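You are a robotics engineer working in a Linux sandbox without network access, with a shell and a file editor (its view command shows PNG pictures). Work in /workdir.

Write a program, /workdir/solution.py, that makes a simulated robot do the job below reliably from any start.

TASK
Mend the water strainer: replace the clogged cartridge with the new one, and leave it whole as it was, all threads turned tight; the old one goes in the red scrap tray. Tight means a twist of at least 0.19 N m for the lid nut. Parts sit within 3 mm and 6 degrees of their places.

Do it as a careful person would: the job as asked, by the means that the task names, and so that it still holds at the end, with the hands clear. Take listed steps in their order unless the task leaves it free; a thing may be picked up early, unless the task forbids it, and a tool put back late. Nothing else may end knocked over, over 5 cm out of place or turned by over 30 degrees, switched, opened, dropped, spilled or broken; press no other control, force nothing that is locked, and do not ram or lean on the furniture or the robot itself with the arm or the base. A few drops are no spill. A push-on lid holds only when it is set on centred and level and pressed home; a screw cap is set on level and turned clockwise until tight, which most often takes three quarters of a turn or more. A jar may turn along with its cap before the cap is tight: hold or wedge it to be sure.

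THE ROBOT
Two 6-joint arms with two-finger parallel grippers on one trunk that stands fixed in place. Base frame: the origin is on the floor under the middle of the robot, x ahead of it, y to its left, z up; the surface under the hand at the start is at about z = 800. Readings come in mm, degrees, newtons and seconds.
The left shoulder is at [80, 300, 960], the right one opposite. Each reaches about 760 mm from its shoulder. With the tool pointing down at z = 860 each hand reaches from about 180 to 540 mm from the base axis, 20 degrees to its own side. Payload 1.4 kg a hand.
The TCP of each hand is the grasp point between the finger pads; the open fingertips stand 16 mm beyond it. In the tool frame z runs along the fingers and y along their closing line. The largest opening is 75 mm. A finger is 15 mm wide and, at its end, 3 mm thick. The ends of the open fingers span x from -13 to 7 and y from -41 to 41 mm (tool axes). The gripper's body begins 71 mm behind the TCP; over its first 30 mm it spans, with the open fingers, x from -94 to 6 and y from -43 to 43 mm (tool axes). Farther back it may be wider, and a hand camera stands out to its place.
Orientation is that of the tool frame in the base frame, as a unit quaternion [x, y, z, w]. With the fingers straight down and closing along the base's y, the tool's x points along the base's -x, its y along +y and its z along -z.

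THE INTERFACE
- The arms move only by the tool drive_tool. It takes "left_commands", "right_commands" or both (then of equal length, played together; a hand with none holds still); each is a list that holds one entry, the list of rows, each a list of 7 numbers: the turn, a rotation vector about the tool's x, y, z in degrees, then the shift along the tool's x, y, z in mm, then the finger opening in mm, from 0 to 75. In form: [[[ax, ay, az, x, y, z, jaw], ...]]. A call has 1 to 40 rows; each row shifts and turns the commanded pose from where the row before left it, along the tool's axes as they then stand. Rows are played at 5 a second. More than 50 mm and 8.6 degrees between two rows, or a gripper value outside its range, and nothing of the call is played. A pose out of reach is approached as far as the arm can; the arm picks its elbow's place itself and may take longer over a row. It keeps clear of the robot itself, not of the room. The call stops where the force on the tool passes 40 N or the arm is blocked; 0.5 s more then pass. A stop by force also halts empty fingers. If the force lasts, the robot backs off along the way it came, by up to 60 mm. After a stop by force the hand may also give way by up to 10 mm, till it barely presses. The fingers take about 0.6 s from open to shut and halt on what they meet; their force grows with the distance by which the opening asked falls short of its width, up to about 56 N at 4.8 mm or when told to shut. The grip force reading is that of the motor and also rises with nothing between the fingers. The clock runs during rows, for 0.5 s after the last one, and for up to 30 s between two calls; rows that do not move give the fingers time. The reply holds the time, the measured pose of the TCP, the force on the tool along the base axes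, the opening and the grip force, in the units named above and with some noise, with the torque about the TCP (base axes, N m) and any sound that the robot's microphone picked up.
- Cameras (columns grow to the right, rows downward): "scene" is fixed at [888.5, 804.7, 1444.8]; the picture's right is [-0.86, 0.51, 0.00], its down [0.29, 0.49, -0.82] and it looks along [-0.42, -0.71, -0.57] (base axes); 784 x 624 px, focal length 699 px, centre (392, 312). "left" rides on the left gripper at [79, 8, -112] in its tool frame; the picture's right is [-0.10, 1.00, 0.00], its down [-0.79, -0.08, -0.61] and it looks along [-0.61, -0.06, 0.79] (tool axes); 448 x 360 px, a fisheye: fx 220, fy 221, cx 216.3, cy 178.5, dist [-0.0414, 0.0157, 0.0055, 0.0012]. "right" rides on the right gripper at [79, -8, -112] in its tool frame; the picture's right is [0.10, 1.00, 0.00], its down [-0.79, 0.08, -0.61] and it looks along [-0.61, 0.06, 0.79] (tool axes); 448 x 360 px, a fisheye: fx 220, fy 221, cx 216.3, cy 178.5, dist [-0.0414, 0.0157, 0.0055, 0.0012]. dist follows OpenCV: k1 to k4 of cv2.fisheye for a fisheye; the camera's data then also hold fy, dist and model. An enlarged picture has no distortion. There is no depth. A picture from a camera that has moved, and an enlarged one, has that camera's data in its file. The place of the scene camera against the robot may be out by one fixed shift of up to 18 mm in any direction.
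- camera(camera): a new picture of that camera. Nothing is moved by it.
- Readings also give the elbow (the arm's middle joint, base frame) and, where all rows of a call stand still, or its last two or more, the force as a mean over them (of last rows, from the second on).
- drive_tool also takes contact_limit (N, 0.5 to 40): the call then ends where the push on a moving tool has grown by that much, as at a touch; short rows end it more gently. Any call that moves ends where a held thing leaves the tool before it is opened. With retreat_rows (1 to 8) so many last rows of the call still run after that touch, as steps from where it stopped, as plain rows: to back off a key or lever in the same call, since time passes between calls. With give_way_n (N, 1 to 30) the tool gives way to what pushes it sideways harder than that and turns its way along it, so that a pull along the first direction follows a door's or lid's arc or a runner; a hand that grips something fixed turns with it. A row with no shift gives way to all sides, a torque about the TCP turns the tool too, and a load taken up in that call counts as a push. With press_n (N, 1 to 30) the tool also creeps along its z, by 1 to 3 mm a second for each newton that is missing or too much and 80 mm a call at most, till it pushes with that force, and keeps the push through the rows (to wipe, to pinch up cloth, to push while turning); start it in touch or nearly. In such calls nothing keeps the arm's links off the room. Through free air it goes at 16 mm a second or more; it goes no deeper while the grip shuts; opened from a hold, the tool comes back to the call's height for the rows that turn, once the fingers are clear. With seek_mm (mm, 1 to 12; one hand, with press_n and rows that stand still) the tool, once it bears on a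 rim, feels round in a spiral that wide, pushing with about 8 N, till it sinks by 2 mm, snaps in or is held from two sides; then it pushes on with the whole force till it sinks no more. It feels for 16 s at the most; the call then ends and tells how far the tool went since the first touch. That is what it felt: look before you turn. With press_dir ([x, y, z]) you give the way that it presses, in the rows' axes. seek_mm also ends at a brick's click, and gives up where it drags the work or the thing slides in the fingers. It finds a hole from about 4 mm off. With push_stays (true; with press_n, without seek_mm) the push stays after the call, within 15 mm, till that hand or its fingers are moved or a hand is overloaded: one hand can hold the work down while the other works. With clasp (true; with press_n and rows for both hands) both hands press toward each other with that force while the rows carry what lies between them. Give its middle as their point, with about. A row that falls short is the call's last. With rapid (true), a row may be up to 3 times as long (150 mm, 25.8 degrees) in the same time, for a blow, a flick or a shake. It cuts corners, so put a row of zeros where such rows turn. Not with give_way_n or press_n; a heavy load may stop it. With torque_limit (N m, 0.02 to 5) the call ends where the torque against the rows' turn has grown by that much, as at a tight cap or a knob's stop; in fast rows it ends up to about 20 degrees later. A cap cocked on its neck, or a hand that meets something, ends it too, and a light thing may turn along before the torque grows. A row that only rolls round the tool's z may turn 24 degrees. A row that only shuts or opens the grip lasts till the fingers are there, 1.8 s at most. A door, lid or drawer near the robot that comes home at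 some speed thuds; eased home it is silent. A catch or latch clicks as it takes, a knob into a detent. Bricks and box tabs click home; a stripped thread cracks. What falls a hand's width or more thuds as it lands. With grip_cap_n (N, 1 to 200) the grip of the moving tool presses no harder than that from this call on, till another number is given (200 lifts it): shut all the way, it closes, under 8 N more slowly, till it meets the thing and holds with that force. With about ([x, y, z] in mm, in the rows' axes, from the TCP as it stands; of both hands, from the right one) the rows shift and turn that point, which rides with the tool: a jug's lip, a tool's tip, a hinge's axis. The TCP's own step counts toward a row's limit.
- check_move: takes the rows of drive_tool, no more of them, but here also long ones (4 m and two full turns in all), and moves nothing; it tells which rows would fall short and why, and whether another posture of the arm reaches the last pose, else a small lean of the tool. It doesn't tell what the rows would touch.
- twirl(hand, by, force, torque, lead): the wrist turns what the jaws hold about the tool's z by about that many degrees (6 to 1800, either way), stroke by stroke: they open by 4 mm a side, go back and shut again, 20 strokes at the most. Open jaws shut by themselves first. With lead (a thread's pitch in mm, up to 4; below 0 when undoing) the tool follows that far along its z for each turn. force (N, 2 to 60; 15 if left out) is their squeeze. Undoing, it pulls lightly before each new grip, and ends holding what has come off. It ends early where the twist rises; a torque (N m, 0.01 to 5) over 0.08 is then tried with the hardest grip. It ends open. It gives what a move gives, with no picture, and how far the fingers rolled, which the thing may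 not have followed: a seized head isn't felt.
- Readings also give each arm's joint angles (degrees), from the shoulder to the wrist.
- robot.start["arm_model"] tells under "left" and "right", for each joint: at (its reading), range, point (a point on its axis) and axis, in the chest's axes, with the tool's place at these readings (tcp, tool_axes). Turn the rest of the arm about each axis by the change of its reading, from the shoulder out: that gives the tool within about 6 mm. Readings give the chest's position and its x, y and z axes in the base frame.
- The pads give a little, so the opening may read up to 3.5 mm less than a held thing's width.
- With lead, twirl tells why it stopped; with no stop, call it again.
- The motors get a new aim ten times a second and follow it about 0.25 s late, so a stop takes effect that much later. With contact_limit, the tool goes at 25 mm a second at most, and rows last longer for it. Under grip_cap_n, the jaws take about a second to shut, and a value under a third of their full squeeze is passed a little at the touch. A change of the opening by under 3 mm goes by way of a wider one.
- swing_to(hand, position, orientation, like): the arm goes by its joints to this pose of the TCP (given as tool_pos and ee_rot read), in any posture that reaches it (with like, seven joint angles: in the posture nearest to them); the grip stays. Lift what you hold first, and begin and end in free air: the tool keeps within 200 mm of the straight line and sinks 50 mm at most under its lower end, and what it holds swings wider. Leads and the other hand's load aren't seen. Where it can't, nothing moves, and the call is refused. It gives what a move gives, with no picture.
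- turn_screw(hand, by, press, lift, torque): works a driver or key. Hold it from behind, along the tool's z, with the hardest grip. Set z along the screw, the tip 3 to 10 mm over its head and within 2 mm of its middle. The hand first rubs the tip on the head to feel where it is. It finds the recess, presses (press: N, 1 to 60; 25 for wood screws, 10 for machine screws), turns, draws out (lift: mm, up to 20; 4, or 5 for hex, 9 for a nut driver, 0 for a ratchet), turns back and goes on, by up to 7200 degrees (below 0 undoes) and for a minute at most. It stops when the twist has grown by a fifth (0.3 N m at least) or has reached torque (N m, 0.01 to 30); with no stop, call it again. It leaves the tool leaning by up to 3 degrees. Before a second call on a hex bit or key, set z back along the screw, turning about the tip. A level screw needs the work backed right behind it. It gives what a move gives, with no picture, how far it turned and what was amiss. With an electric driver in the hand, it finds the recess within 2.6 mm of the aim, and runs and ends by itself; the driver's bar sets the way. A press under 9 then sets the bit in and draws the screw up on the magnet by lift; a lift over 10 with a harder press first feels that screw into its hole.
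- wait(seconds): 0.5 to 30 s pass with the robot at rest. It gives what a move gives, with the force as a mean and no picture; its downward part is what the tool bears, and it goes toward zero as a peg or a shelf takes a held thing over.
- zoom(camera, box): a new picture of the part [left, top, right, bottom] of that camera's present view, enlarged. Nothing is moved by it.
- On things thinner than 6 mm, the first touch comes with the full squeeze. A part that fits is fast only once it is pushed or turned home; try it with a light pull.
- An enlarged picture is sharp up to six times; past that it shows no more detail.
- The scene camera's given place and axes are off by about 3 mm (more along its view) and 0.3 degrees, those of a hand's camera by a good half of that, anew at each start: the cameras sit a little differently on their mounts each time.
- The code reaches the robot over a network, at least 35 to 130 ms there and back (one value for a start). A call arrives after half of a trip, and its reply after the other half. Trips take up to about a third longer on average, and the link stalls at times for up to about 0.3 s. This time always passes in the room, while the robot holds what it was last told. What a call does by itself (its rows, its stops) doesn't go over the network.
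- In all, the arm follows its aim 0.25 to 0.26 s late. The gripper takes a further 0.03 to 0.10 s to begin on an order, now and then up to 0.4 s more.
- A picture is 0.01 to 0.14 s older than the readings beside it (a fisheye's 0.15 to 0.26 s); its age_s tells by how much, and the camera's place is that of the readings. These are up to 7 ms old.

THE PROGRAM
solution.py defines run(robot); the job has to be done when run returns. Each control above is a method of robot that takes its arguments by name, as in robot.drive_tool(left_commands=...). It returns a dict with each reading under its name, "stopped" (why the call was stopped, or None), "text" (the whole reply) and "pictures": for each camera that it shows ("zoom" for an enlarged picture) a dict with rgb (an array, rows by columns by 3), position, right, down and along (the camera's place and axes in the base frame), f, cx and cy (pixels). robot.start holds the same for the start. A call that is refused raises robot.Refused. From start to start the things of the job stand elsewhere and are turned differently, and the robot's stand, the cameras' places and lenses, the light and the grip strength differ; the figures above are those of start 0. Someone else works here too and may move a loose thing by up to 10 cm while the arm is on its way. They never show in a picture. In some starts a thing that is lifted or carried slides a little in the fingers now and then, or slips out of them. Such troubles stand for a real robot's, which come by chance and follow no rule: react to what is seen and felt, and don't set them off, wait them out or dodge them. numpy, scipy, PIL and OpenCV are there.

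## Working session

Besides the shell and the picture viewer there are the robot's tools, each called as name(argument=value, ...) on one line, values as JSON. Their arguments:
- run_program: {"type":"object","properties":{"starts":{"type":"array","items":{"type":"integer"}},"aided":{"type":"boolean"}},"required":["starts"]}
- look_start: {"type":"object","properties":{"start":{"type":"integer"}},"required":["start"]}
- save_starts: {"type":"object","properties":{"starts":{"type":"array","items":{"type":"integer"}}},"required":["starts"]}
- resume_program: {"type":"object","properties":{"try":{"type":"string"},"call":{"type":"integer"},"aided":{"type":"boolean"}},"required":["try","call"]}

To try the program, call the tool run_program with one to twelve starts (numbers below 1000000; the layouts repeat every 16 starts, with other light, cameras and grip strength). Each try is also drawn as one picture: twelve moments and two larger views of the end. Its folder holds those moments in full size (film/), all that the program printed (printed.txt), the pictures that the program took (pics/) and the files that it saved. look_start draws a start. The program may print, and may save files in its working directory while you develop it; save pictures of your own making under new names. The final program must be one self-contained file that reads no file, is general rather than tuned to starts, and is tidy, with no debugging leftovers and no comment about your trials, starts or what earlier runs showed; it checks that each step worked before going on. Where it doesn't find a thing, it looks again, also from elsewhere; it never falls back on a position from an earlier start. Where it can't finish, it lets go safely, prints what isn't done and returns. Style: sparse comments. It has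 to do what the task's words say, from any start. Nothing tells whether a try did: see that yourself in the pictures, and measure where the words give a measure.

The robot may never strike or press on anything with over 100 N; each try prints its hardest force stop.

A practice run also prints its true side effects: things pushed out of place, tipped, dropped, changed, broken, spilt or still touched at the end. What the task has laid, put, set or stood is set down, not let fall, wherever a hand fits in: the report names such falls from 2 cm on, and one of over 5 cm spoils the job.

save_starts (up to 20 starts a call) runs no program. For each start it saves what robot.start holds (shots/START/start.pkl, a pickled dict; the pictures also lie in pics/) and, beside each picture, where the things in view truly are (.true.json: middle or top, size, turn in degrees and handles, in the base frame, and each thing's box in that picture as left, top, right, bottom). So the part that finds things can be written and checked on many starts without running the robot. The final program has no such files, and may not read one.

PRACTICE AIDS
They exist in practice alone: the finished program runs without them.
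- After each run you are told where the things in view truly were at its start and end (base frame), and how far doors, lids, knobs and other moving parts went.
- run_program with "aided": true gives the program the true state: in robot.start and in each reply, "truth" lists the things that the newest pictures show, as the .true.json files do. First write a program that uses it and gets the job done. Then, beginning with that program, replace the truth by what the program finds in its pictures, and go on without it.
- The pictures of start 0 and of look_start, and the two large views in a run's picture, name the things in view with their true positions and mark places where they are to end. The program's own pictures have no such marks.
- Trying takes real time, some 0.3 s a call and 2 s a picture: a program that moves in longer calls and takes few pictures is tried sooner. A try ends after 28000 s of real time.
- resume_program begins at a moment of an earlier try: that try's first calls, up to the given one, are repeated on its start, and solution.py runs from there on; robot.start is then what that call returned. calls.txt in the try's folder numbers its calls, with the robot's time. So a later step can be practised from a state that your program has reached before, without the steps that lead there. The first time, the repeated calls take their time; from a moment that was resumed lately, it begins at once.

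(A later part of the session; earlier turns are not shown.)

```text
truly, at the end (base frame, mm): strainer body middle [461.0, -107.0, 830.0], turned -99.0 degrees; new cartridge middle [461.0, -107.0, 833.0], turned -180.0 degrees; strainer lid middle [461.0, -107.0, 854.0], turned -99.0 degrees; lid nut middle [470.0, -51.0, 858.0], turned -138.0 degrees; lid nut middle [453.0, -162.0, 858.0], turned -141.0 degrees; clogged cartridge middle [373.0, 92.0, 829.0], turned -99.0 degrees; red scrap tray top [371.0, 102.0, 804.0], turned -97.0 degrees; strainer leaflet middle [361.0, 402.0, 933.0], turned -96.0 degrees; spares board middle [392.0, -352.0, 810.0], turned -89.0 degrees; scrap tray middle [371.0, 102.0, 815.0], turned -97.0 degrees; tool head middle [555.0, -304.0, 825.0], turned 147.0 degrees; left shutter lamp middle [552.0, -523.0, 885.0], turned -90.0 degrees; x-ray lamp middle [513.0, -600.0, 885.0], turned -90.0 degrees; green sample pin middle [570.0, 229.0, 831.0], turned -90.0 degrees; yellow sample pin middle [548.0, 157.0, 831.0], turned -90.0 degrees; white sample pin middle [540.0, 133.0, 831.0], turned -90.0 degrees
truly, parts that move: table top drawer slides from 0 (shut) to 340 (open) mm: 0 at the start, 0 to 0 on the way, 0 at the end; right shutter button slides from 0 (shut) to 3 (open) mm: -0 at the start, -0 to -0 on the way, -0 at the end; left shutter button slides from 0 (shut) to 3 (open) mm: -0 at the start, -0 to -0 on the way, -0 at the end; scan button slides from 0 (shut) to 3 (open) mm: -0 at the start, -0 to -0 on the way, -0 at the end; voltage dial turns from 0 (shut) to 270 (open) degrees: 270 at the start, 270 to 270 on the way, 270 at the end

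start 5: the program ran to its end; ended at 1198 s after 686 calls; force stops 0; side effects: none; picture: runs/016_start5/film.png
truly, at the start (base frame, mm): strainer body middle [443.0, 91.0, 830.0], turned -103.0 degrees; new cartridge middle [317.0, 32.0, 825.0], turned 155.0 degrees; strainer lid middle [443.0, 91.0, 854.0], turned -103.0 degrees; lid nut middle [455.0, 145.0, 858.0], turned -103.0 degrees; lid nut middle [430.0, 36.0, 858.0], turned -103.0 degrees; red scrap tray top [406.0, 288.0, 804.0], turned -100.0 degrees; spares board middle [398.0, -171.0, 810.0], turned -85.0 degrees; x-ray lamp middle [514.0, -400.0, 885.0], turned -90.0 degrees; left shutter lamp middle [552.0, -323.0, 885.0], turned -90.0 degrees; right shutter lamp middle [499.0, -476.0, 885.0], turned -90.0 degrees; scrap tray middle [406.0, 288.0, 815.0], turned -100.0 degrees; tool head middle [555.0, -104.0, 825.0], turned 147.0 degrees; left mirror knob middle [640.0, -337.0, 1039.0], turned to 0.0 degrees (shut -150.0, open 150.0); white sample pin middle [540.0, 334.0, 831.0], turned -90.0 degrees; yellow sample pin middle [548.0, 357.0, 831.0], turned -90.0 degrees; red sample pin middle [560.0, 319.0, 831.0], turned -90.0 degrees
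truly, at the end (base frame, mm): strainer body middle [443.0, 91.0, 830.0], turned -103.0 degrees; strainer lid middle [443.0, 90.0, 854.0], turned -103.0 degrees; lid nut middle [455.0, 145.0, 858.0], turned -143.0 degrees; lid nut middle [430.0, 36.0, 858.0], turned -142.0 degrees; clogged cartridge middle [405.0, 278.0, 829.0], turned -76.0 degrees; red scrap tray top [406.0, 288.0, 804.0], turned -100.0 degrees; scrap tray middle [406.0, 288.0, 815.0], turned -100.0 degrees; spares board middle [398.0, -171.0, 810.0], turned -85.0 degrees; x-ray lamp middle [514.0, -400.0, 885.0], turned -90.0 degrees; right shutter lamp middle [499.0, -476.0, 885.0], turned -90.0 degrees; left shutter lamp middle [552.0, -323.0, 885.0], turned -90.0 degrees; white sample pin middle [540.0, 334.0, 831.0], turned -90.0 degrees; yellow sample pin middle [548.0, 357.0, 831.0], turned -90.0 degrees; strainer leaflet middle [371.0, 614.0, 933.0], turned -90.0 degrees; red sample pin middle [560.0, 319.0, 831.0], turned -90.0 degrees; red sample puck middle [560.0, 340.0, 812.0], turned -90.0 degrees
truly, parts that move: left mirror knob turns from -150 (shut) to 150 (open) degrees: 0 at the start, 0 to 0 on the way, 0 at the end; scan button slides from 0 (shut) to 3 (open) mm: -0 at the start, -0 to -0 on the way, -0 at the end; right shutter button slides from 0 (shut) to 3 (open) mm: -0 at the start, -0 to -0 on the way, -0 at the end; left shutter button slides from 0 (shut) to 3 (open) mm: -0 at the start, -0 to -0 on the way, -0 at the end; voltage dial turns from 0 (shut) to 270 (open) degrees: 270 at the start, 270 to 270 on the way, 270 at the end

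start 6: the program ran to its end; ended at 384 s after 193 calls; force stops 1, the hardest at 40 N; side effects: strainer lid is still touched; picture: runs/016_start6/film.png
truly, at the start (base frame, mm): strainer body middle [430.0, 13.0, 830.0], turned -109.0 degrees; new cartridge middle [527.0, -182.0, 825.0], turned 171.0 degrees; strainer lid middle [430.0, 13.0, 854.0], turned -109.0 degrees; lid nut middle [448.0, 65.0, 858.0], turned -109.0 degrees; lid nut middle [411.0, -40.0, 858.0], turned -109.0 degrees; red scrap tray top [415.0, 208.0, 804.0], turned -88.0 degrees; scrap tray middle [415.0, 208.0, 815.0], turned -88.0 degrees; spares board middle [403.0, -239.0, 810.0], turned -82.0 degrees; tool head middle [605.0, -204.0, 825.0], turned 147.0 degrees; red sample puck middle [610.0, 240.0, 812.0], turned -90.0 degrees
truly, at the end (base frame, mm): strainer body middle [430.0, 13.0, 830.0], turned -109.0 degrees; new cartridge middle [527.0, -182.0, 825.0], turned 171.0 degrees; strainer lid middle [248.0, 300.0, 996.0], turned -88.0 degrees; lid nut middle [315.0, 157.0, 808.0], turned -125.0 degrees; lid nut middle [317.0, -62.0, 808.0], turned -121.0 degrees; clogged cartridge middle [429.0, 13.0, 833.0], turned -109.0 degrees; red scrap tray top [415.0, 208.0, 804.0], turned -88.0 degrees; spares board middle [403.0, -239.0, 810.0], turned -82.0 degrees; scrap tray middle [415.0, 208.0, 815.0], turned -88.0 degrees; strainer leaflet middle [409.0, 513.0, 933.0], turned -92.0 degrees; x-ray lamp middle [564.0, -500.0, 885.0], turned -90.0 degrees; left shutter lamp middle [602.0, -423.0, 885.0], turned -90.0 degrees; right shutter lamp middle [549.0, -576.0, 885.0], turned -90.0 degrees; red sample puck middle [610.0, 240.0, 812.0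], turned -90.0 degrees; silver sample puck middle [620.0, 350.0, 812.0], turned -90.0 degrees; tool head middle [605.0, -204.0, 825.0], turned 147.0 degrees
truly, parts that move: right shutter button slides from 0 (shut) to 3 (open) mm: -0 at the start, -0 to -0 on the way, -0 at the end; scan button slides from 0 (shut) to 3 (open) mm: -0 at the start, -0 to -0 on the way, -0 at the end; cold stream switch turns from 0 (shut) to 90 (open) degrees: 90 at the start, 90 to 90 on the way, 90 at the end; voltage dial turns from 0 (shut) to 270 (open) degrees: 270 at the start, 270 to 270 on the way, 270 at the end; left shutter button slides from 0 (shut) to 3 (open) mm: -0 at the start, -0 to -0 on the way, -0 at the end; x-ray off button slides from 0 (shut) to 3 (open) mm: -0 at the start, -0 to -0 on the way, -0 at the end; x-ray start button slides from 0 (shut) to 3 (open) mm: -0 at the start, -0 to -0 on the way, -0 at the end; table top drawer slides from 0 (shut) to 340 (open) mm: 0 at the start, 0 to 0 on the way, 0 at the end
Stopped: there is no room on the bench for the lid. Not done: take off the lid, scrap the old cartridge, fit the new cartridge, put the lid back, screw on the second nut, screw on the first nut.

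start 8: the program ran to its end; ended at 826 s after 439 calls; force stops 0; side effects: none; picture: runs/016_start8/film.png
truly, at the start (base frame, mm): strainer body middle [435.0, 1.0, 830.0], turned -74.0 degrees; new cartridge middle [296.0, 61.0, 825.0], turned 32.0 degrees; strainer lid middle [435.0, 1.0, 854.0], turned -74.0 degrees; lid nut middle [419.0, 54.0, 858.0], turned -74.0 degrees; lid nut middle [450.0, -53.0, 858.0], turned -74.0 degrees; red scrap tray top [344.0, 181.0, 804.0], turned -89.0 degrees; spares board middle [355.0, -254.0, 810.0], turned -81.0 degrees; left shutter lamp middle [552.0, -423.0, 885.0], turned -90.0 degrees; tool head middle [555.0, -204.0, 825.0], turned 147.0 degrees; scrap tray middle [344.0, 181.0, 815.0], turned -89.0 degrees; x-ray lamp middle [514.0, -500.0, 885.0], turned -90.0 degrees; right shutter lamp middle [499.0, -576.0, 885.0], turned -90.0 degrees; left mirror knob middle [640.0, -437.0, 1039.0], turned to 0.0 degrees (shut -150.0, open 150.0); white sample pin middle [540.0, 234.0, 831.0], turned -90.0 degrees; yellow sample pin middle [548.0, 257.0, 831.0], turned -90.0 degrees; red sample pin middle [560.0, 219.0, 831.0], turned -90.0 degrees
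truly, at the end (base frame, mm): strainer body middle [435.0, 1.0, 830.0], turned -74.0 degrees; new cartridge middle [435.0, 1.0, 833.0], turned 38.0 degrees; strainer lid middle [434.0, 1.0, 854.0], turned -74.0 degrees; lid nut middle [419.0, 54.0, 858.0], turned -114.0 degrees; lid nut middle [450.0, -53.0, 858.0], turned -111.0 degrees; clogged cartridge middle [341.0, 172.0, 829.0], turned -46.0 degrees; red scrap tray top [344.0, 181.0, 804.0], turned -89.0 degrees; spares board middle [355.0, -254.0, 810.0], turned -81.0 degrees; scrap tray middle [344.0, 181.0, 815.0], turned -89.0 degrees; strainer leaflet middle [376.0, 496.0, 933.0], turned -88.0 degrees; x-ray lamp middle [514.0, -500.0, 885.0], turned -90.0 degrees; left shutter lamp middle [552.0, -423.0, 885.0], turned -90.0 degrees; right shutter lamp middle [499.0, -576.0, 885.0], turned -90.0 degrees; white sample pin middle [540.0, 234.0, 831.0], turned -90.0 degrees; yellow sample pin middle [548.0, 257.0, 831.0], turned -90.0 degrees; red sample pin middle [560.0, 219.0, 831.0], turned -90.0 degrees
truly, parts that move: left mirror knob turns from -150 (shut) to 150 (open) degrees: 0 at the start, 0 to 0 on the way, 0 at the end; right shutter button slides from 0 (shut) to 3 (open) mm: -0 at the start, -0 to -0 on the way, -0 at the end; left shutter button slides from 0 (shut) to 3 (open) mm: -0 at the start, -0 to -0 on the way, -0 at the end; scan button slides from 0 (shut) to 3 (open) mm: -0 at the start, -0 to -0 on the way, -0 at the end; voltage dial turns from 0 (shut) to 270 (open) degrees: 270 at the start, 270 to 270 on the way, 270 at the end

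start 9: the program crashed; ended at 443 s after 230 calls; force stops 0; side effects: none; picture: runs/016_start9/film.png
truly, at the start (base frame, mm): strainer body middle [361.0, 25.0, 830.0], turned -29.0 degrees; new cartridge middle [479.0, -139.0, 825.0], turned 15.0 degrees; strainer lid middle [361.0, 25.0, 854.0], turned -29.0 degrees; lid nut middle [312.0, 52.0, 858.0], turned -29.0 degrees; lid nut middle [410.0, -2.0, 858.0], turned -29.0 degrees; red scrap tray top [411.0, 198.0, 804.0], turned -88.0 degrees; spares board middle [328.0, -168.0, 810.0], turned -90.0 degrees; scrap tray middle [411.0, 198.0, 815.0], turned -88.0 degrees; white sample pin middle [540.0, 233.0, 831.0], turned -90.0 degrees; yellow sample pin middle [548.0, 257.0, 831.0], turned -90.0 degrees; red sample pin middle [560.0, 219.0, 831.0], turned -90.0 degrees; strainer leaflet middle [358.0, 495.0, 933.0], turned -88.0 degrees; red sample puck middle [560.0, 240.0, 812.0], turned -90.0 degrees; green sample pin middle [572.0, 257.0, 831.0], turned -90.0 degrees; blue sample pin middle [580.0, 233.0, 831.0], turned -90.0 degrees; tool head middle [555.0, -204.0, 825.0], turned 147.0 degrees
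truly, at the end (base frame, mm): strainer body middle [361.0, 25.0, 830.0], turned -29.0 degrees; new cartridge middle [360.0, 25.0, 833.0], turned 35.0 degrees; strainer lid middle [364.0, -348.0, 812.0], turned -30.0 degrees; lid nut middle [259.0, 121.0, 808.0], turned -36.0 degrees; lid nut middle [273.0, -31.0, 808.0], turned -34.0 degrees; clogged cartridge middle [408.0, 184.0, 829.0], turned 5.0 degrees; red scrap tray top [411.0, 198.0, 804.0], turned -88.0 degrees; spares board middle [328.0, -168.0, 810.0], turned -90.0 degrees; strainer leaflet middle [358.0, 495.0, 933.0], turned -88.0 degrees; scrap tray middle [411.0, 198.0, 815.0], turned -88.0 degrees; tool head middle [555.0, -204.0, 825.0], turned 147.0 degrees; white sample pin middle [540.0, 233.0, 831.0], turned -90.0 degrees; yellow sample pin middle [548.0, 257.0, 831.0], turned -90.0 degrees; red sample pin middle [560.0, 219.0, 831.0], turned -90.0 degrees; green sample pin middle [570.0, 329.0, 831.0], turned -90.0 degrees; red sample puck middle [560.0, 240.0, 812.0], turned -90.0 degrees
truly, parts that move: right shutter button slides from 0 (shut) to 3 (open) mm: -0 at the start, -0 to -0 on the way, -0 at the end; left shutter button slides from 0 (shut) to 3 (open) mm: -0 at the start, -0 to -0 on the way, -0 at the end; scan button slides from 0 (shut) to 3 (open) mm: -0 at the start, -0 to -0 on the way, -0 at the end; left mirror knob turns from -150 (shut) to 150 (open) degrees: 0 at the start, 0 to 0 on the way, 0 at the end; voltage dial turns from 0 (shut) to 270 (open) degrees: 270 at the start, 270 to 270 on the way, 270 at the end; cold stream switch turns from 0 (shut) to 90 (open) degrees: 90 at the start, 90 to 90 on the way, 90 at the end; x-ray off button slides from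 0 (shut) to 3 (open) mm: -0 at the start, -0 to -0 on the way, -0 at the end
Traceback (most recent call last):
  File "solution.py", line 1472, in run
    step()
    ~~~~^^
  File "solution.py", line 1439, in fit_lid
    self.fetch(self.lid, [(self.on_strainer(0, z), None) for z in (60, 96)],
    ~~~~~~~~~~^^^^^^^^^^^^^^^^^^^^^^^^^^^^^^^^^^^^^^^^^^^^^^^^^^^^^^^^^^^^^^
  File "solution.py", line 1095, in fetch
    self.find(part)
    ~~~~~~~~~^^^^^^
  File "solution.py", line 1018, in find
    if not any(self.spot(part, overview) for overview in self.overviews()):
           ~~~^^^^^^^^^^^^^^^^^^^^^^^^^^^^^^^^^^^^^^^^^^^^^^^^^^^^^^^^^^^^
  File "solution.py", line 1018, in <genexpr>
    if not any(self.spot(part, overview) for overview in self.overviews()):
               ~~~~~~~~~^^^^^^^^^^^^^^^^
  File "solution.py", line 1000, in spot
    for T in part.guesses(overview, part.T)[:4]:
             ~~~~~~~~~~~~^^^^^^^^^^^^^^^^^^
  File "solution.py", line 488, in lid_guesses
    return candidates(view, lid_shape, pose([*last[:2, 3], TABLE], yawed(yaw_of(last))), 125, range(-90, 90, 12), step=5)
                                              ~~~~^^^^^^^
TypeError: 'NoneType' object is not subscriptable

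start 10: the program ran to its end; ended at 744 s after 407 calls; force stops 0; side effects: none; picture: runs/016_start10/film.png
truly, at the start (base frame, mm): strainer body middle [460.0, 116.0, 830.0], turned -103.0 degrees; new cartridge middle [478.0, -31.0, 825.0], turned -51.0 degrees; strainer lid middle [460.0, 116.0, 854.0], turned -103.0 degrees; lid nut middle [472.0, 171.0, 858.0], turned -103.0 degrees; lid nut middle [447.0, 62.0, 858.0], turned -103.0 degrees; red scrap tray top [389.0, 300.0, 804.0], turned -93.0 degrees; x-ray lamp middle [514.0, -400.0, 885.0], turned -90.0 degrees; left shutter lamp middle [552.0, -323.0, 885.0], turned -90.0 degrees; spares board middle [409.0, -156.0, 810.0], turned -89.0 degrees; right shutter lamp middle [499.0, -476.0, 885.0], turned -90.0 degrees; scrap tray middle [389.0, 300.0, 815.0], turned -93.0 degrees; left mirror knob middle [640.0, -337.0, 1039.0], turned to 0.0 degrees (shut -150.0, open 150.0); tool head middle [555.0, -104.0, 825.0], turned 147.0 degrees; white sample pin middle [540.0, 334.0, 831.0], turned -90.0 degrees; yellow sample pin middle [548.0, 357.0, 831.0], turned -90.0 degrees; red sample pin middle [560.0, 319.0, 831.0], turned -90.0 degrees
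truly, at the end (base frame, mm): strainer body middle [459.0, 116.0, 830.0], turned -103.0 degrees; new cartridge middle [460.0, 116.0, 833.0], turned -37.0 degrees; strainer lid middle [459.0, 116.0, 854.0], turned -103.0 degrees; lid nut middle [472.0, 171.0, 858.0], turned -145.0 degrees; lid nut middle [446.0, 62.0, 858.0], turned -142.0 degrees; clogged cartridge middle [385.0, 290.0, 829.0], turned -79.0 degrees; red scrap tray top [389.0, 300.0, 804.0], turned -93.0 degrees; scrap tray middle [389.0, 300.0, 815.0], turned -93.0 degrees; x-ray lamp middle [514.0, -400.0, 885.0], turned -90.0 degrees; right shutter lamp middle [499.0, -476.0, 885.0], turned -90.0 degrees; spares board middle [409.0, -156.0, 810.0], turned -89.0 degrees; left shutter lamp middle [552.0, -323.0, 885.0], turned -90.0 degrees; white sample pin middle [540.0, 334.0, 831.0], turned -90.0 degrees; strainer leaflet middle [363.0, 619.0, 933.0], turned -87.0 degrees; yellow sample pin middle [548.0, 357.0, 831.0], turned -90.0 degrees; red sample pin middle [560.0, 319.0, 831.0], turned -90.0 degrees
truly, parts that move: left mirror knob turns from -150 (shut) to 150 (open) degrees: 0 at the start, 0 to 0 on the way, 0 at the end; scan button slides from 0 (shut) to 3 (open) mm: -0 at the start, -0 to -0 on the way, -0 at the end; right shutter button slides from 0 (shut) to 3 (open) mm: -0 at the start, -0 to -0 on the way, -0 at the end; left shutter button slides from 0 (shut) to 3 (open) mm: -0 at the start, -0 to -0 on the way, -0 at the end; x-ray off button slides from 0 (shut) to 3 (open) mm: -0 at the start, -0 to -0 on the way, -0 at the end; voltage dial turns from 0 (shut) to 270 (open) degrees: 270 at the start, 270 to 270 on the way, 270 at the end

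start 11: the program crashed; ended at 405 s after 218 calls; force stops 0; side effects: none; picture: runs/016_start11/film.png
truly, at the start (base frame, mm): strainer body middle [402.0, 49.0, 830.0], turned -47.0 degrees; new cartridge middle [529.0, 4.0, 825.0], turned -101.0 degrees; strainer lid middle [402.0, 49.0, 854.0], turned -47.0 degrees; lid nut middle [364.0, 90.0, 858.0], turned -47.0 degrees; lid nut middle [441.0, 8.0, 858.0], turned -47.0 degrees; red scrap tray top [392.0, 242.0, 804.0], turned -106.0 degrees; spares board middle [395.0, -216.0, 810.0], turned -94.0 degrees; left shutter lamp middle [602.0, -373.0, 885.0], turned -90.0 degrees; x-ray lamp middle [564.0, -450.0, 885.0], turned -90.0 degrees; scrap tray middle [392.0, 242.0, 815.0], turned -106.0 degrees; right shutter lamp middle [549.0, -526.0, 885.0], turned -90.0 degrees; tool head middle [605.0, -154.0, 825.0], turned 147.0 degrees; left mirror knob middle [690.0, -387.0, 1039.0], turned to 0.0 degrees (shut -150.0, open 150.0); white sample pin middle [590.0, 284.0, 831.0], turned -90.0 degrees; yellow sample pin middle [598.0, 307.0, 831.0], turned -90.0 degrees; red sample pin middle [610.0, 269.0, 831.0], turned -90.0 degrees
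truly, at the end (base frame, mm): strainer body middle [402.0, 49.0, 830.0], turned -47.0 degrees; new cartridge middle [402.0, 50.0, 833.0], turned -105.0 degrees; strainer lid middle [337.0, -25.0, 812.0], turned -68.0 degrees; lid nut middle [461.0, 141.0, 808.0], turned -51.0 degrees; lid nut middle [406.0, -76.0, 808.0], turned -70.0 degrees; clogged cartridge middle [388.0, 232.0, 829.0], turned -16.0 degrees; red scrap tray top [392.0, 242.0, 804.0], turned -106.0 degrees; spares board middle [395.0, -216.0, 810.0], turned -94.0 degrees; tool head middle [605.0, -154.0, 825.0], turned 147.0 degrees; scrap tray middle [392.0, 242.0, 815.0], turned -106.0 degrees; x-ray lamp middle [564.0, -450.0, 885.0], turned -90.0 degrees; left shutter lamp middle [602.0, -373.0, 885.0], turned -90.0 degrees; right shutter lamp middle [549.0, -526.0, 885.0], turned -90.0 degrees; scan button middle [738.0, -50.0, 863.0], slid to -0.0 (shut 0.0, open 3.0); right shutter button middle [738.0, 40.0, 863.0], slid to -0.0 (shut 0.0, open 3.0); white sample pin middle [590.0, 284.0, 831.0], turned -90.0 degrees
truly, parts that move: left mirror knob turns from -150 (shut) to 150 (open) degrees: 0 at the start, 0 to 0 on the way, 0 at the end; right shutter button slides from 0 (shut) to 3 (open) mm: -0 at the start, -0 to -0 on the way, -0 at the end; scan button slides from 0 (shut) to 3 (open) mm: -0 at the start, -0 to -0 on the way, -0 at the end; left shutter button slides from 0 (shut) to 3 (open) mm: -0 at the start, -0 to -0 on the way, -0 at the end; x-ray off button slides from 0 (shut) to 3 (open) mm: -0 at the start, -0 to -0 on the way, -0 at the end; voltage dial turns from 0 (shut) to 270 (open) degrees: 270 at the start, 270 to 270 on the way, 270 at the end; cold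 stream switch turns from 0 (shut) to 90 (open) degrees: 90 at the start, 90 to 90 on the way, 90 at the end
Traceback (most recent call last):
  File "solution.py", line 1472, in run
    step()
    ~~~~^^
  File "solution.py", line 1439, in fit_lid
    self.fetch(self.lid, [(self.on_strainer(0, z), None) for z in (60, 96)],
    ~~~~~~~~~~^^^^^^^^^^^^^^^^^^^^^^^^^^^^^^^^^^^^^^^^^^^^^^^^^^^^^^^^^^^^^^
  File "solution.py", line 1095, in fetch
    self.find(part)
    ~~~~~~~~~^^^^^^
  File "solution.py", line 1018, in find
    if not any(self.spot(part, overview) for overview in self.overviews()):
           ~~~^^^^^^^^^^^^^^^^^^^^^^^^^^^^^^^^^^^^^^^^^^^^^^^^^^^^^^^^^^^^
  File "solution.py", line 1018, in <genexpr>
    if not any(self.spot(part, overview) for overview in self.overviews()):
               ~~~~~~~~~^^^^^^^^^^^^^^^^
  File "solution.py", line 1000, in spot
    for T in part.guesses(overview, part.T)[:4]:
             ~~~~~~~~~~~~^^^^^^^^^^^^^^^^^^
  File "solution.py", line 488, in lid_guesses
    return candidates(view, lid_shape, pose([*last[:2, 3], TABLE], yawed(yaw_of(last))), 125, range(-90, 90, 12), step=5)
                                              ~~~~^^^^^^^
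TypeError: 'NoneType' object is not subscriptable

start 12: the program crashed; ended at 441 s after 233 calls; force stops 0; side effects: none; picture: runs/016_start12/film.png
truly, at the start (base frame, mm): strainer body middle [470.0, 17.0, 830.0], turned -124.0 degrees; new cartridge middle [477.0, -264.0, 825.0], turned -174.0 degrees; strainer lid middle [470.0, 17.0, 854.0], turned -124.0 degrees; lid nut middle [501.0, 63.0, 858.0], turned -124.0 degrees; lid nut middle [438.0, -29.0, 858.0], turned -124.0 degrees; red scrap tray top [399.0, 200.0, 804.0], turned -95.0 degrees; spares board middle [334.0, -199.0, 810.0], turned -92.0 degrees; scrap tray middle [399.0, 200.0, 815.0], turned -95.0 degrees; left shutter lamp middle [552.0, -423.0, 885.0], turned -90.0 degrees; x-ray lamp middle [514.0, -500.0, 885.0], turned -90.0 degrees; tool head middle [555.0, -204.0, 825.0], turned 147.0 degrees; right shutter lamp middle [499.0, -576.0, 885.0], turned -90.0 degrees; left mirror knob middle [640.0, -437.0, 1039.0], turned to 0.0 degrees (shut -150.0, open 150.0); white sample pin middle [540.0, 234.0, 831.0], turned -90.0 degrees; red sample pin middle [560.0, 219.0, 831.0], turned -90.0 degrees; yellow sample pin middle [548.0, 257.0, 831.0], turned -90.0 degrees
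truly, at the end (base frame, mm): strainer body middle [470.0, 17.0, 830.0], turned -124.0 degrees; new cartridge middle [470.0, 16.0, 833.0], turned -140.0 degrees; strainer lid middle [261.0, 85.0, 812.0], turned -85.0 degrees; lid nut middle [325.0, 132.0, 808.0], turned -147.0 degrees; lid nut middle [343.0, -50.0, 808.0], turned -137.0 degrees; clogged cartridge middle [402.0, 200.0, 829.0], turned -97.0 degrees; red scrap tray top [408.0, 209.0, 804.0], turned -96.0 degrees; tool head middle [555.0, -204.0, 825.0], turned 147.0 degrees; scrap tray middle [408.0, 209.0, 815.0], turned -96.0 degrees; right shutter button middle [688.0, -10.0, 863.0], slid to -0.0 (shut 0.0, open 3.0); left shutter button middle [688.0, 80.0, 863.0], slid to -0.0 (shut 0.0, open 3.0); red sample pin middle [560.0, 219.0, 831.0], turned -90.0 degrees; white sample pin middle [540.0, 234.0, 831.0], turned -90.0 degrees; scan button middle [688.0, -100.0, 863.0], slid to -0.0 (shut 0.0, open 3.0); blue sample pin middle [580.0, 234.0, 831.0], turned -90.0 degrees; red sample puck middle [560.0, 240.0, 812.0], turned -90.0 degrees
truly, parts that move: left mirror knob turns from -150 (shut) to 150 (open) degrees: 0 at the start, 0 to 0 on the way, 0 at the end; right shutter button slides from 0 (shut) to 3 (open) mm: -0 at the start, -0 to -0 on the way, -0 at the end; left shutter button slides from 0 (shut) to 3 (open) mm: -0 at the start, -0 to -0 on the way, -0 at the end; scan button slides from 0 (shut) to 3 (open) mm: -0 at the start, -0 to -0 on the way, -0 at the end; x-ray off button slides from 0 (shut) to 3 (open) mm: -0 at the start, -0 to -0 on the way, -0 at the end
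Traceback (most recent call last):
  File "solution.py", line 1472, in run
    step()
    ~~~~^^
  File "solution.py", line 1439, in fit_lid
    self.fetch(self.lid, [(self.on_strainer(0, z), None) for z in (60, 96)],
    ~~~~~~~~~~^^^^^^^^^^^^^^^^^^^^^^^^^^^^^^^^^^^^^^^^^^^^^^^^^^^^^^^^^^^^^^
  File "solution.py", line 1095, in fetch
    self.find(part)
    ~~~~~~~~~^^^^^^
  File "solution.py", line 1018, in find
    if not any(self.spot(part, overview) for overview in self.overviews()):
           ~~~^^^^^^^^^^^^^^^^^^^^^^^^^^^^^^^^^^^^^^^^^^^^^^^^^^^^^^^^^^^^
  File "solution.py", line 1018, in <genexpr>
    if not any(self.spot(part, overview) for overview in self.overviews()):
               ~~~~~~~~~^^^^^^^^^^^^^^^^
  File "solution.py", line 1000, in spot
    for T in part.guesses(overview, part.T)[:4]:
             ~~~~~~~~~~~~^^^^^^^^^^^^^^^^^^
  File "solution.py", line 488, in lid_guesses
    return candidates(view, lid_shape, pose([*last[:2, 3], TABLE], yawed(yaw_of(last))), 125, range(-90, 90, 12), step=5)
                                              ~~~~^^^^^^^
TypeError: 'NoneType' object is not subscriptable

start 13: the program ran to its end; ended at 376 s after 196 calls; force stops 0; side effects: strainer lid is still touched; picture: runs/016_start13/film.png
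truly, at the start (base frame, mm): strainer body middle [472.0, 77.0, 830.0], turned -120.0 degrees; new cartridge middle [392.0, -111.0, 831.0], turned -97.0 degrees; strainer lid middle [472.0, 77.0, 854.0], turned -120.0 degrees; lid nut middle [500.0, 126.0, 858.0], turned -120.0 degrees; lid nut middle [444.0, 29.0, 858.0], turned -120.0 degrees; red scrap tray top [369.0, 265.0, 804.0], turned -104.0 degrees; spares board middle [340.0, -165.0, 810.0], turned -97.0 degrees; left shutter lamp middle [552.0, -373.0, 885.0], turned -90.0 degrees; x-ray lamp middle [514.0, -450.0, 885.0], turned -90.0 degrees; scrap tray middle [369.0, 265.0, 815.0], turned -104.0 degrees; right shutter lamp middle [499.0, -526.0, 885.0], turned -90.0 degrees; tool head middle [555.0, -154.0, 825.0], turned 147.0 degrees; left mirror knob middle [640.0, -387.0, 1039.0], turned to 0.0 degrees (shut -150.0, open 150.0); white sample pin middle [540.0, 284.0, 831.0], turned -90.0 degrees; yellow sample pin middle [548.0, 307.0, 831.0], turned -90.0 degrees; red sample pin middle [560.0, 269.0, 831.0], turned -90.0 degrees
truly, at the end (base frame, mm): strainer body middle [472.0, 77.0, 830.0], turned -120.0 degrees; new cartridge middle [392.0, -111.0, 831.0], turned -97.0 degrees; strainer lid middle [225.0, 311.0, 993.0], turned -88.0 degrees; lid nut middle [275.0, 209.0, 808.0], turned -140.0 degrees; lid nut middle [319.0, 154.0, 808.0], turned -133.0 degrees; clogged cartridge middle [472.0, 77.0, 833.0], turned -120.0 degrees; red scrap tray top [375.0, 274.0, 804.0], turned -107.0 degrees; scrap tray middle [375.0, 274.0, 815.0], turned -107.0 degrees; spares board middle [340.0, -165.0, 810.0], turned -97.0 degrees; x-ray lamp middle [514.0, -450.0, 885.0], turned -90.0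 degrees; strainer leaflet middle [344.0, 570.0, 933.0], turned -91.0 degrees; left shutter lamp middle [552.0, -373.0, 885.0], turned -90.0 degrees; right shutter lamp middle [499.0, -526.0, 885.0], turned -90.0 degrees; white sample pin middle [540.0, 284.0, 831.0], turned -90.0 degrees; yellow sample pin middle [548.0, 307.0, 831.0], turned -90.0 degrees; red sample pin middle [560.0, 269.0, 831.0], turned -90.0 degrees
truly, parts that move: left mirror knob turns from -150 (shut) to 150 (open) degrees: 0 at the start, 0 to 0 on the way, 0 at the end; right shutter button slides from 0 (shut) to 3 (open) mm: -0 at the start, -0 to -0 on the way, -0 at the end; scan button slides from 0 (shut) to 3 (open) mm: -0 at the start, -0 to -0 on the way, -0 at the end; left shutter button slides from 0 (shut) to 3 (open) mm: -0 at the start, -0 to -0 on the way, -0 at the end; x-ray off button slides from 0 (shut) to 3 (open) mm: -0 at the start, -0 to -0 on the way, -0 at the end
Stopped: there is no room on the bench for the lid. Not done: take off the lid, scrap the old cartridge, fit the new cartridge, put the lid back, screw on the second nut, screw on the first nut.
```

```bash
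cd /workdir; for s in 1 2 3 4 5 6 8 9 10 11 12 13; do f=runs/016_start$s/out.txt; echo "== $s: mov $(grep -c MOVING $f) slow $(grep -c SLOW $f) nudge $(grep -c nudge $f) gate $(grep -c gate $f) servo $(grep -c servo $f) dipped $(grep -c dipped $f)"; grep -E 'TROUBLE|STOP' $f | cut -c1-170; done
```

```text
== 1: mov 0 slow 4 nudge 48 gate 0 servo 31 dipped 6
== 2: mov 0 slow 2 nudge 23 gate 0 servo 12 dipped 4
== 3: mov 0 slow 3 nudge 15 gate 0 servo 11 dipped 1
[243|463] STOP stopped in row 9 (right hand): the held thing left the tool; the commanded pose is now the measured one t: 463.2
[243|463] TROUBLE a move was stopped play:604 < drive:617 < move:629 < rise:884 < fetch:1109 < fit_lid:1439
== 4: mov 0 slow 4 nudge 39 gate 0 servo 11 dipped 4
== 5: mov 2 slow 9 nudge 47 gate 1 servo 25 dipped 5
[177|358] TROUBLE the fingers do not get round the part settle_on:1064 < regrip:1261 < unscrew:1306 < take_off_nut:1281 < <lambda>:854
[549|940] TROUBLE the fingers do not get round the part settle_on:1064 < straddle:1255 < screw_on:1316 < <lambda>:860
== 6: mov 1 slow 8 nudge 11 gate 0 servo 0 dipped 0
[149|317] STOP stopped in row 2 (left hand): the force on the tool passed its limit at 40 N (the readings are from after the stop); the commanded pose is now the measured
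[149|317] TROUBLE a move was stopped play:604 < rest:674 < release:1079 < park:1166 < take_off_nut:1283 < <lambda>:854
[179|359] TROUBLE there is no room on the bench for the lid free_spot:1132 < park:1153 < take_off_lid:1395
[190|374] TROUBLE there is no room on the bench for the lid free_spot:1132 < park:1153 < take_off_lid:1395
[192|374] TROUBLE there is no room on the bench for the lid free_spot:1132 < park:1153 < take_off_lid:1395
== 8: mov 0 slow 3 nudge 20 gate 0 servo 11 dipped 4
== 9: mov 0 slow 5 nudge 7 gate 0 servo 2 dipped 1
[133|301] STOP None t: 300.7
[133|301] TROUBLE a move was stopped play:604 < drive:617 < move:629 < travel:895 < park:1155 < take_off_nut:1283 < <lambda>:854
[223|434] STOP stopped in row 9 (right hand): the held thing left the tool; the commanded pose is now the measured one t: 433.9
[223|434] TROUBLE a move was stopped play:604 < drive:617 < move:629 < rise:884 < fetch:1109 < fit_lid:1439
== 10: mov 0 slow 4 nudge 22 gate 0 servo 16 dipped 4
== 11: mov 0 slow 2 nudge 5 gate 0 servo 3 dipped 1
[213|401] STOP stopped in row 9 (left hand): the held thing left the tool; the commanded pose is now the measured one t: 400.6
[213|401] TROUBLE a move was stopped play:604 < drive:617 < move:629 < rise:884 < fetch:1109 < fit_lid:1439
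== 12: mov 1 slow 7 nudge 12 gate 1 servo 4 dipped 1
[177|362] STOP stopped in row 7 (left hand): the held thing left the tool; the commanded pose is now the measured one t: 361.9
[177|362] TROUBLE a move was stopped play:604 < drive:617 < move:629 < travel:895 < park:1155 < take_off_lid:1395
== 13: mov 1 slow 8 nudge 10 gate 1 servo 0 dipped 0
[190|365] TROUBLE there is no room on the bench for the lid free_spot:1132 < park:1153 < take_off_lid:1395
[193|367] TROUBLE there is no room on the bench for the lid free_spot:1132 < park:1153 < take_off_lid:1395
[195|367] TROUBLE there is no room on the bench for the lid free_spot:1132 < park:1153 < take_off_lid:1395
```

```bash
cd /workdir && L(){ awk -F'[][|]' -v a=$2 -v b=$3 '$2>=a && $2<=b' runs/016_start$1/out.txt | grep -vE "${4:-sight|nudge}" | cut -c1-150; echo; }; L 3 236 248; L 9 130 136; L 9 218 230; L 12 170 192; L 6 140 156; grep -A14 'STOP None' runs/016_start9/out.txt | cut -c1-400 | head -12
```

```text
[237|453]    examine the lid 0.83 [-0.1  0.2 -0.8 -0.3  0.1  0. ] [354.2 -48.  799.2]
[239|456]    examine the lid 0.82 [ 0.6 -0.8 -1.3 -0.2  0.2  0. ] [354.9 -48.8 798.7]
[241|459]    examine the lid 0.80 [-0.1  0.3 -1.3 -0.1  0.3 -0.1] [354.8 -48.5 798.7]
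[241|459]    settle [ 0.7  0.5 -1.5]
[242|461] grasp the lid 43.5 [-0.2  1.1 -0.2]
[243|463] STOP stopped in row 9 (right hand): the held thing left the tool; the commanded pose is now the measured one t: 463.2
[243|463] TROUBLE a move was stopped play:604 < drive:617 < move:629 < rise:884 < fetch:1109 < fit_lid:1439
[247|465] seek 0.92 [455.4 -50.7 797.4] -93.07719399606901 2.146081044542507 ner body [450, -50, 830] y-91 t0

[130|293] stroke 1513 23.2 [  5.8  -0.2 -74.5] [ 0.9  0.6 -1.9] [ 0. -2. -3.] [307, 53, 873] y48 t1
[130|293] drawn 12.102559286562496 [ 0.9  0.6 -1.9]
[132|297] lift 21.65230092441459 [ 1.3  0.5 -1.6]
[132|297] spot a nut [255. 125.] 0 34
[133|301] STOP None t: 300.7
[133|301] TROUBLE a move was stopped play:604 < drive:617 < move:629 < travel:895 < park:1155 < take_off_nut:1283 < <lambda>:854
[136|302] seek 0.84 [359.   27.1 800.3] -29.453454265080524 0.5271463243559859 ner body [361, 25, 830] y-29 t0
[136|302] spot a nut [255. 125.] 0 32

[219|427]    examine the lid 0.89 [ 0.6  0.3 -1.  -0.   1.2  0.2] [ 356.8 -346.7  799. ]
[219|427]    settle [2.  1.5 0.3]
[221|429]    examine the lid 0.89 [ 0.  -0.3 -0.8 -0.1  1.2  0.1] [ 356.8 -347.   799.2]
[221|429]    settle [-0.  -0.1  0.6]
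[222|431] grasp the lid 43.9 [ 2.  -0.6 -0.1]
[223|434] STOP stopped in row 9 (right hand): the held thing left the tool; the commanded pose is now the measured one t: 433.9
[223|434] TROUBLE a move was stopped play:604 < drive:617 < move:629 < rise:884 < fetch:1109 < fit_lid:1439
[229|440] seek 0.91 [357.   24.4 797.4] -29.877365921477807 1.0545029487734001 ner body [361, 25, 830] y-29 t0

[170|350] spot the lid [382.5  70. ] -125 57
[172|353] spot the lid [272.5  52.5] -85 55
[174|356] spot the lid [272.5 210. ] -105 48
[176|359] spot the lid [255.   17.5] -85 38
[177|362] STOP stopped in row 7 (left hand): the held thing left the tool; the commanded pose is now the measured one t: 361.9
left joints allow a turn about the tool's z of: [170.0, -70.0]
[177|362] TROUBLE a move was stopped play:604 < drive:617 < move:629 < travel:895 < park:1155 < take_off_lid:1395
[181|364] seek 0.87 [469.   17.6 794.2] -124.43914873153163 1.735887386435332 ner body [470, 17, 830] y-124 t0
[181|364] ===== scrap the old cartridge
[181|364] choose left 15 15.7
[182|370]    SLOW 10 5.8 [34.6 47.2 55.3 61.1 89.2  2.4]
[185|373]    settle [ 0.2  3.5 -2.4]
[187|375]    settle [-0.2 -0.5 -1.9]
[188|376] grasp the old cartridge 30.6 [ 0.3 -0.4  0. ]
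[189|378] pull [ 0.3  0.5 60. ] [-3.4  2.5 -1.9] artridge [470, 16, 838] y-124 t0 | ner body [470, 17, 830] y-124 t0
[190|380] pull [ 0.3  0.2 74.9] [-0.8  1.1 -2.6] artridge [470, 16, 853] y-124 t0 | ner body [470, 17, 830] y-124 t0
[191|382] pull [-1.4 -0.7 95.8] [-3.1  2.  -2.9] artridge [467, 15, 874] y-124 t1 | ner body [470, 17, 830] y-124 t0

[140|297]    settle [-2.2  1.9  0.9]
[142|300]    settle [ 0.1 -0.3  1.1]
[144|307] stroke 1515 23.7 [  0.7  -0.3 -83.9] [ 1.5 -1.2 -2.2] [-6. -1. -4.] [448, 65, 882] y-32 t5
[144|307] drawn 20.097459029093102 [ 1.5 -1.2 -2.2]
[144|307] lift 20.097459029093102 [ 1.5 -1.2 -2.2]
[144|307] spot a nut [315.  152.5] 0 42
[147|312]    held a nut 0.77 [ 0.4 -0.9 -0.4  0.3 -0.5  0. ] tilt 0.6 23.7
[148|316] set [305.5 157.  798.6] [-2.1  0.4  9. ]
[149|317] STOP stopped in row 2 (left hand): the force on the tool passed its limit at 40 N (the readings are from after the stop); the commanded pose
[149|317] TROUBLE a move was stopped play:604 < rest:674 < release:1079 < park:1166 < take_off_nut:1283 < <lambda>:854
[154|322] seek 0.51 [458.3 101.3 796.2] -112.51286440302503 0.8338208912102371 ner body [430, 13, 830] y-109 t0
[155|327]    SLOW 8 5.6 [ 53.9  -6.1 105.9  61.1  99.9  33. ]

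[133|301] STOP None t: 300.7
left_tool_pos: [232.8, 299.7, 1008.0]
left_ee_rot: [0.002, 0.996, -0.003, 0.094]
left_ft_force: [-0.2, -0.4, -0.3]
left_ft_torque: [0.0, -0.02, 0.03]
left_grip_width: 74.9
left_grasp_force: 0.1
left_joint angles: [-0.2, -21.5, 0.0, 114.6, 76.1, 89.6, -0.4]
left_elbow: [-17.6, 300.1, 1204.1] ght hand out of reach, approached as far as the arm can: row 14 (row 14: the arm would meet the other arm; short by 6.0 mm and 6.0 degrees)
right joints allow a turn about the tool's z of: [120.0, 0.0]
chest position: [-0.3, 0.0, 959.9]
chest axes: [[1.0, 0.0, 0.0], [0.0, 1.0, 0.0], [0.0, 0.0, 1.0]]
```

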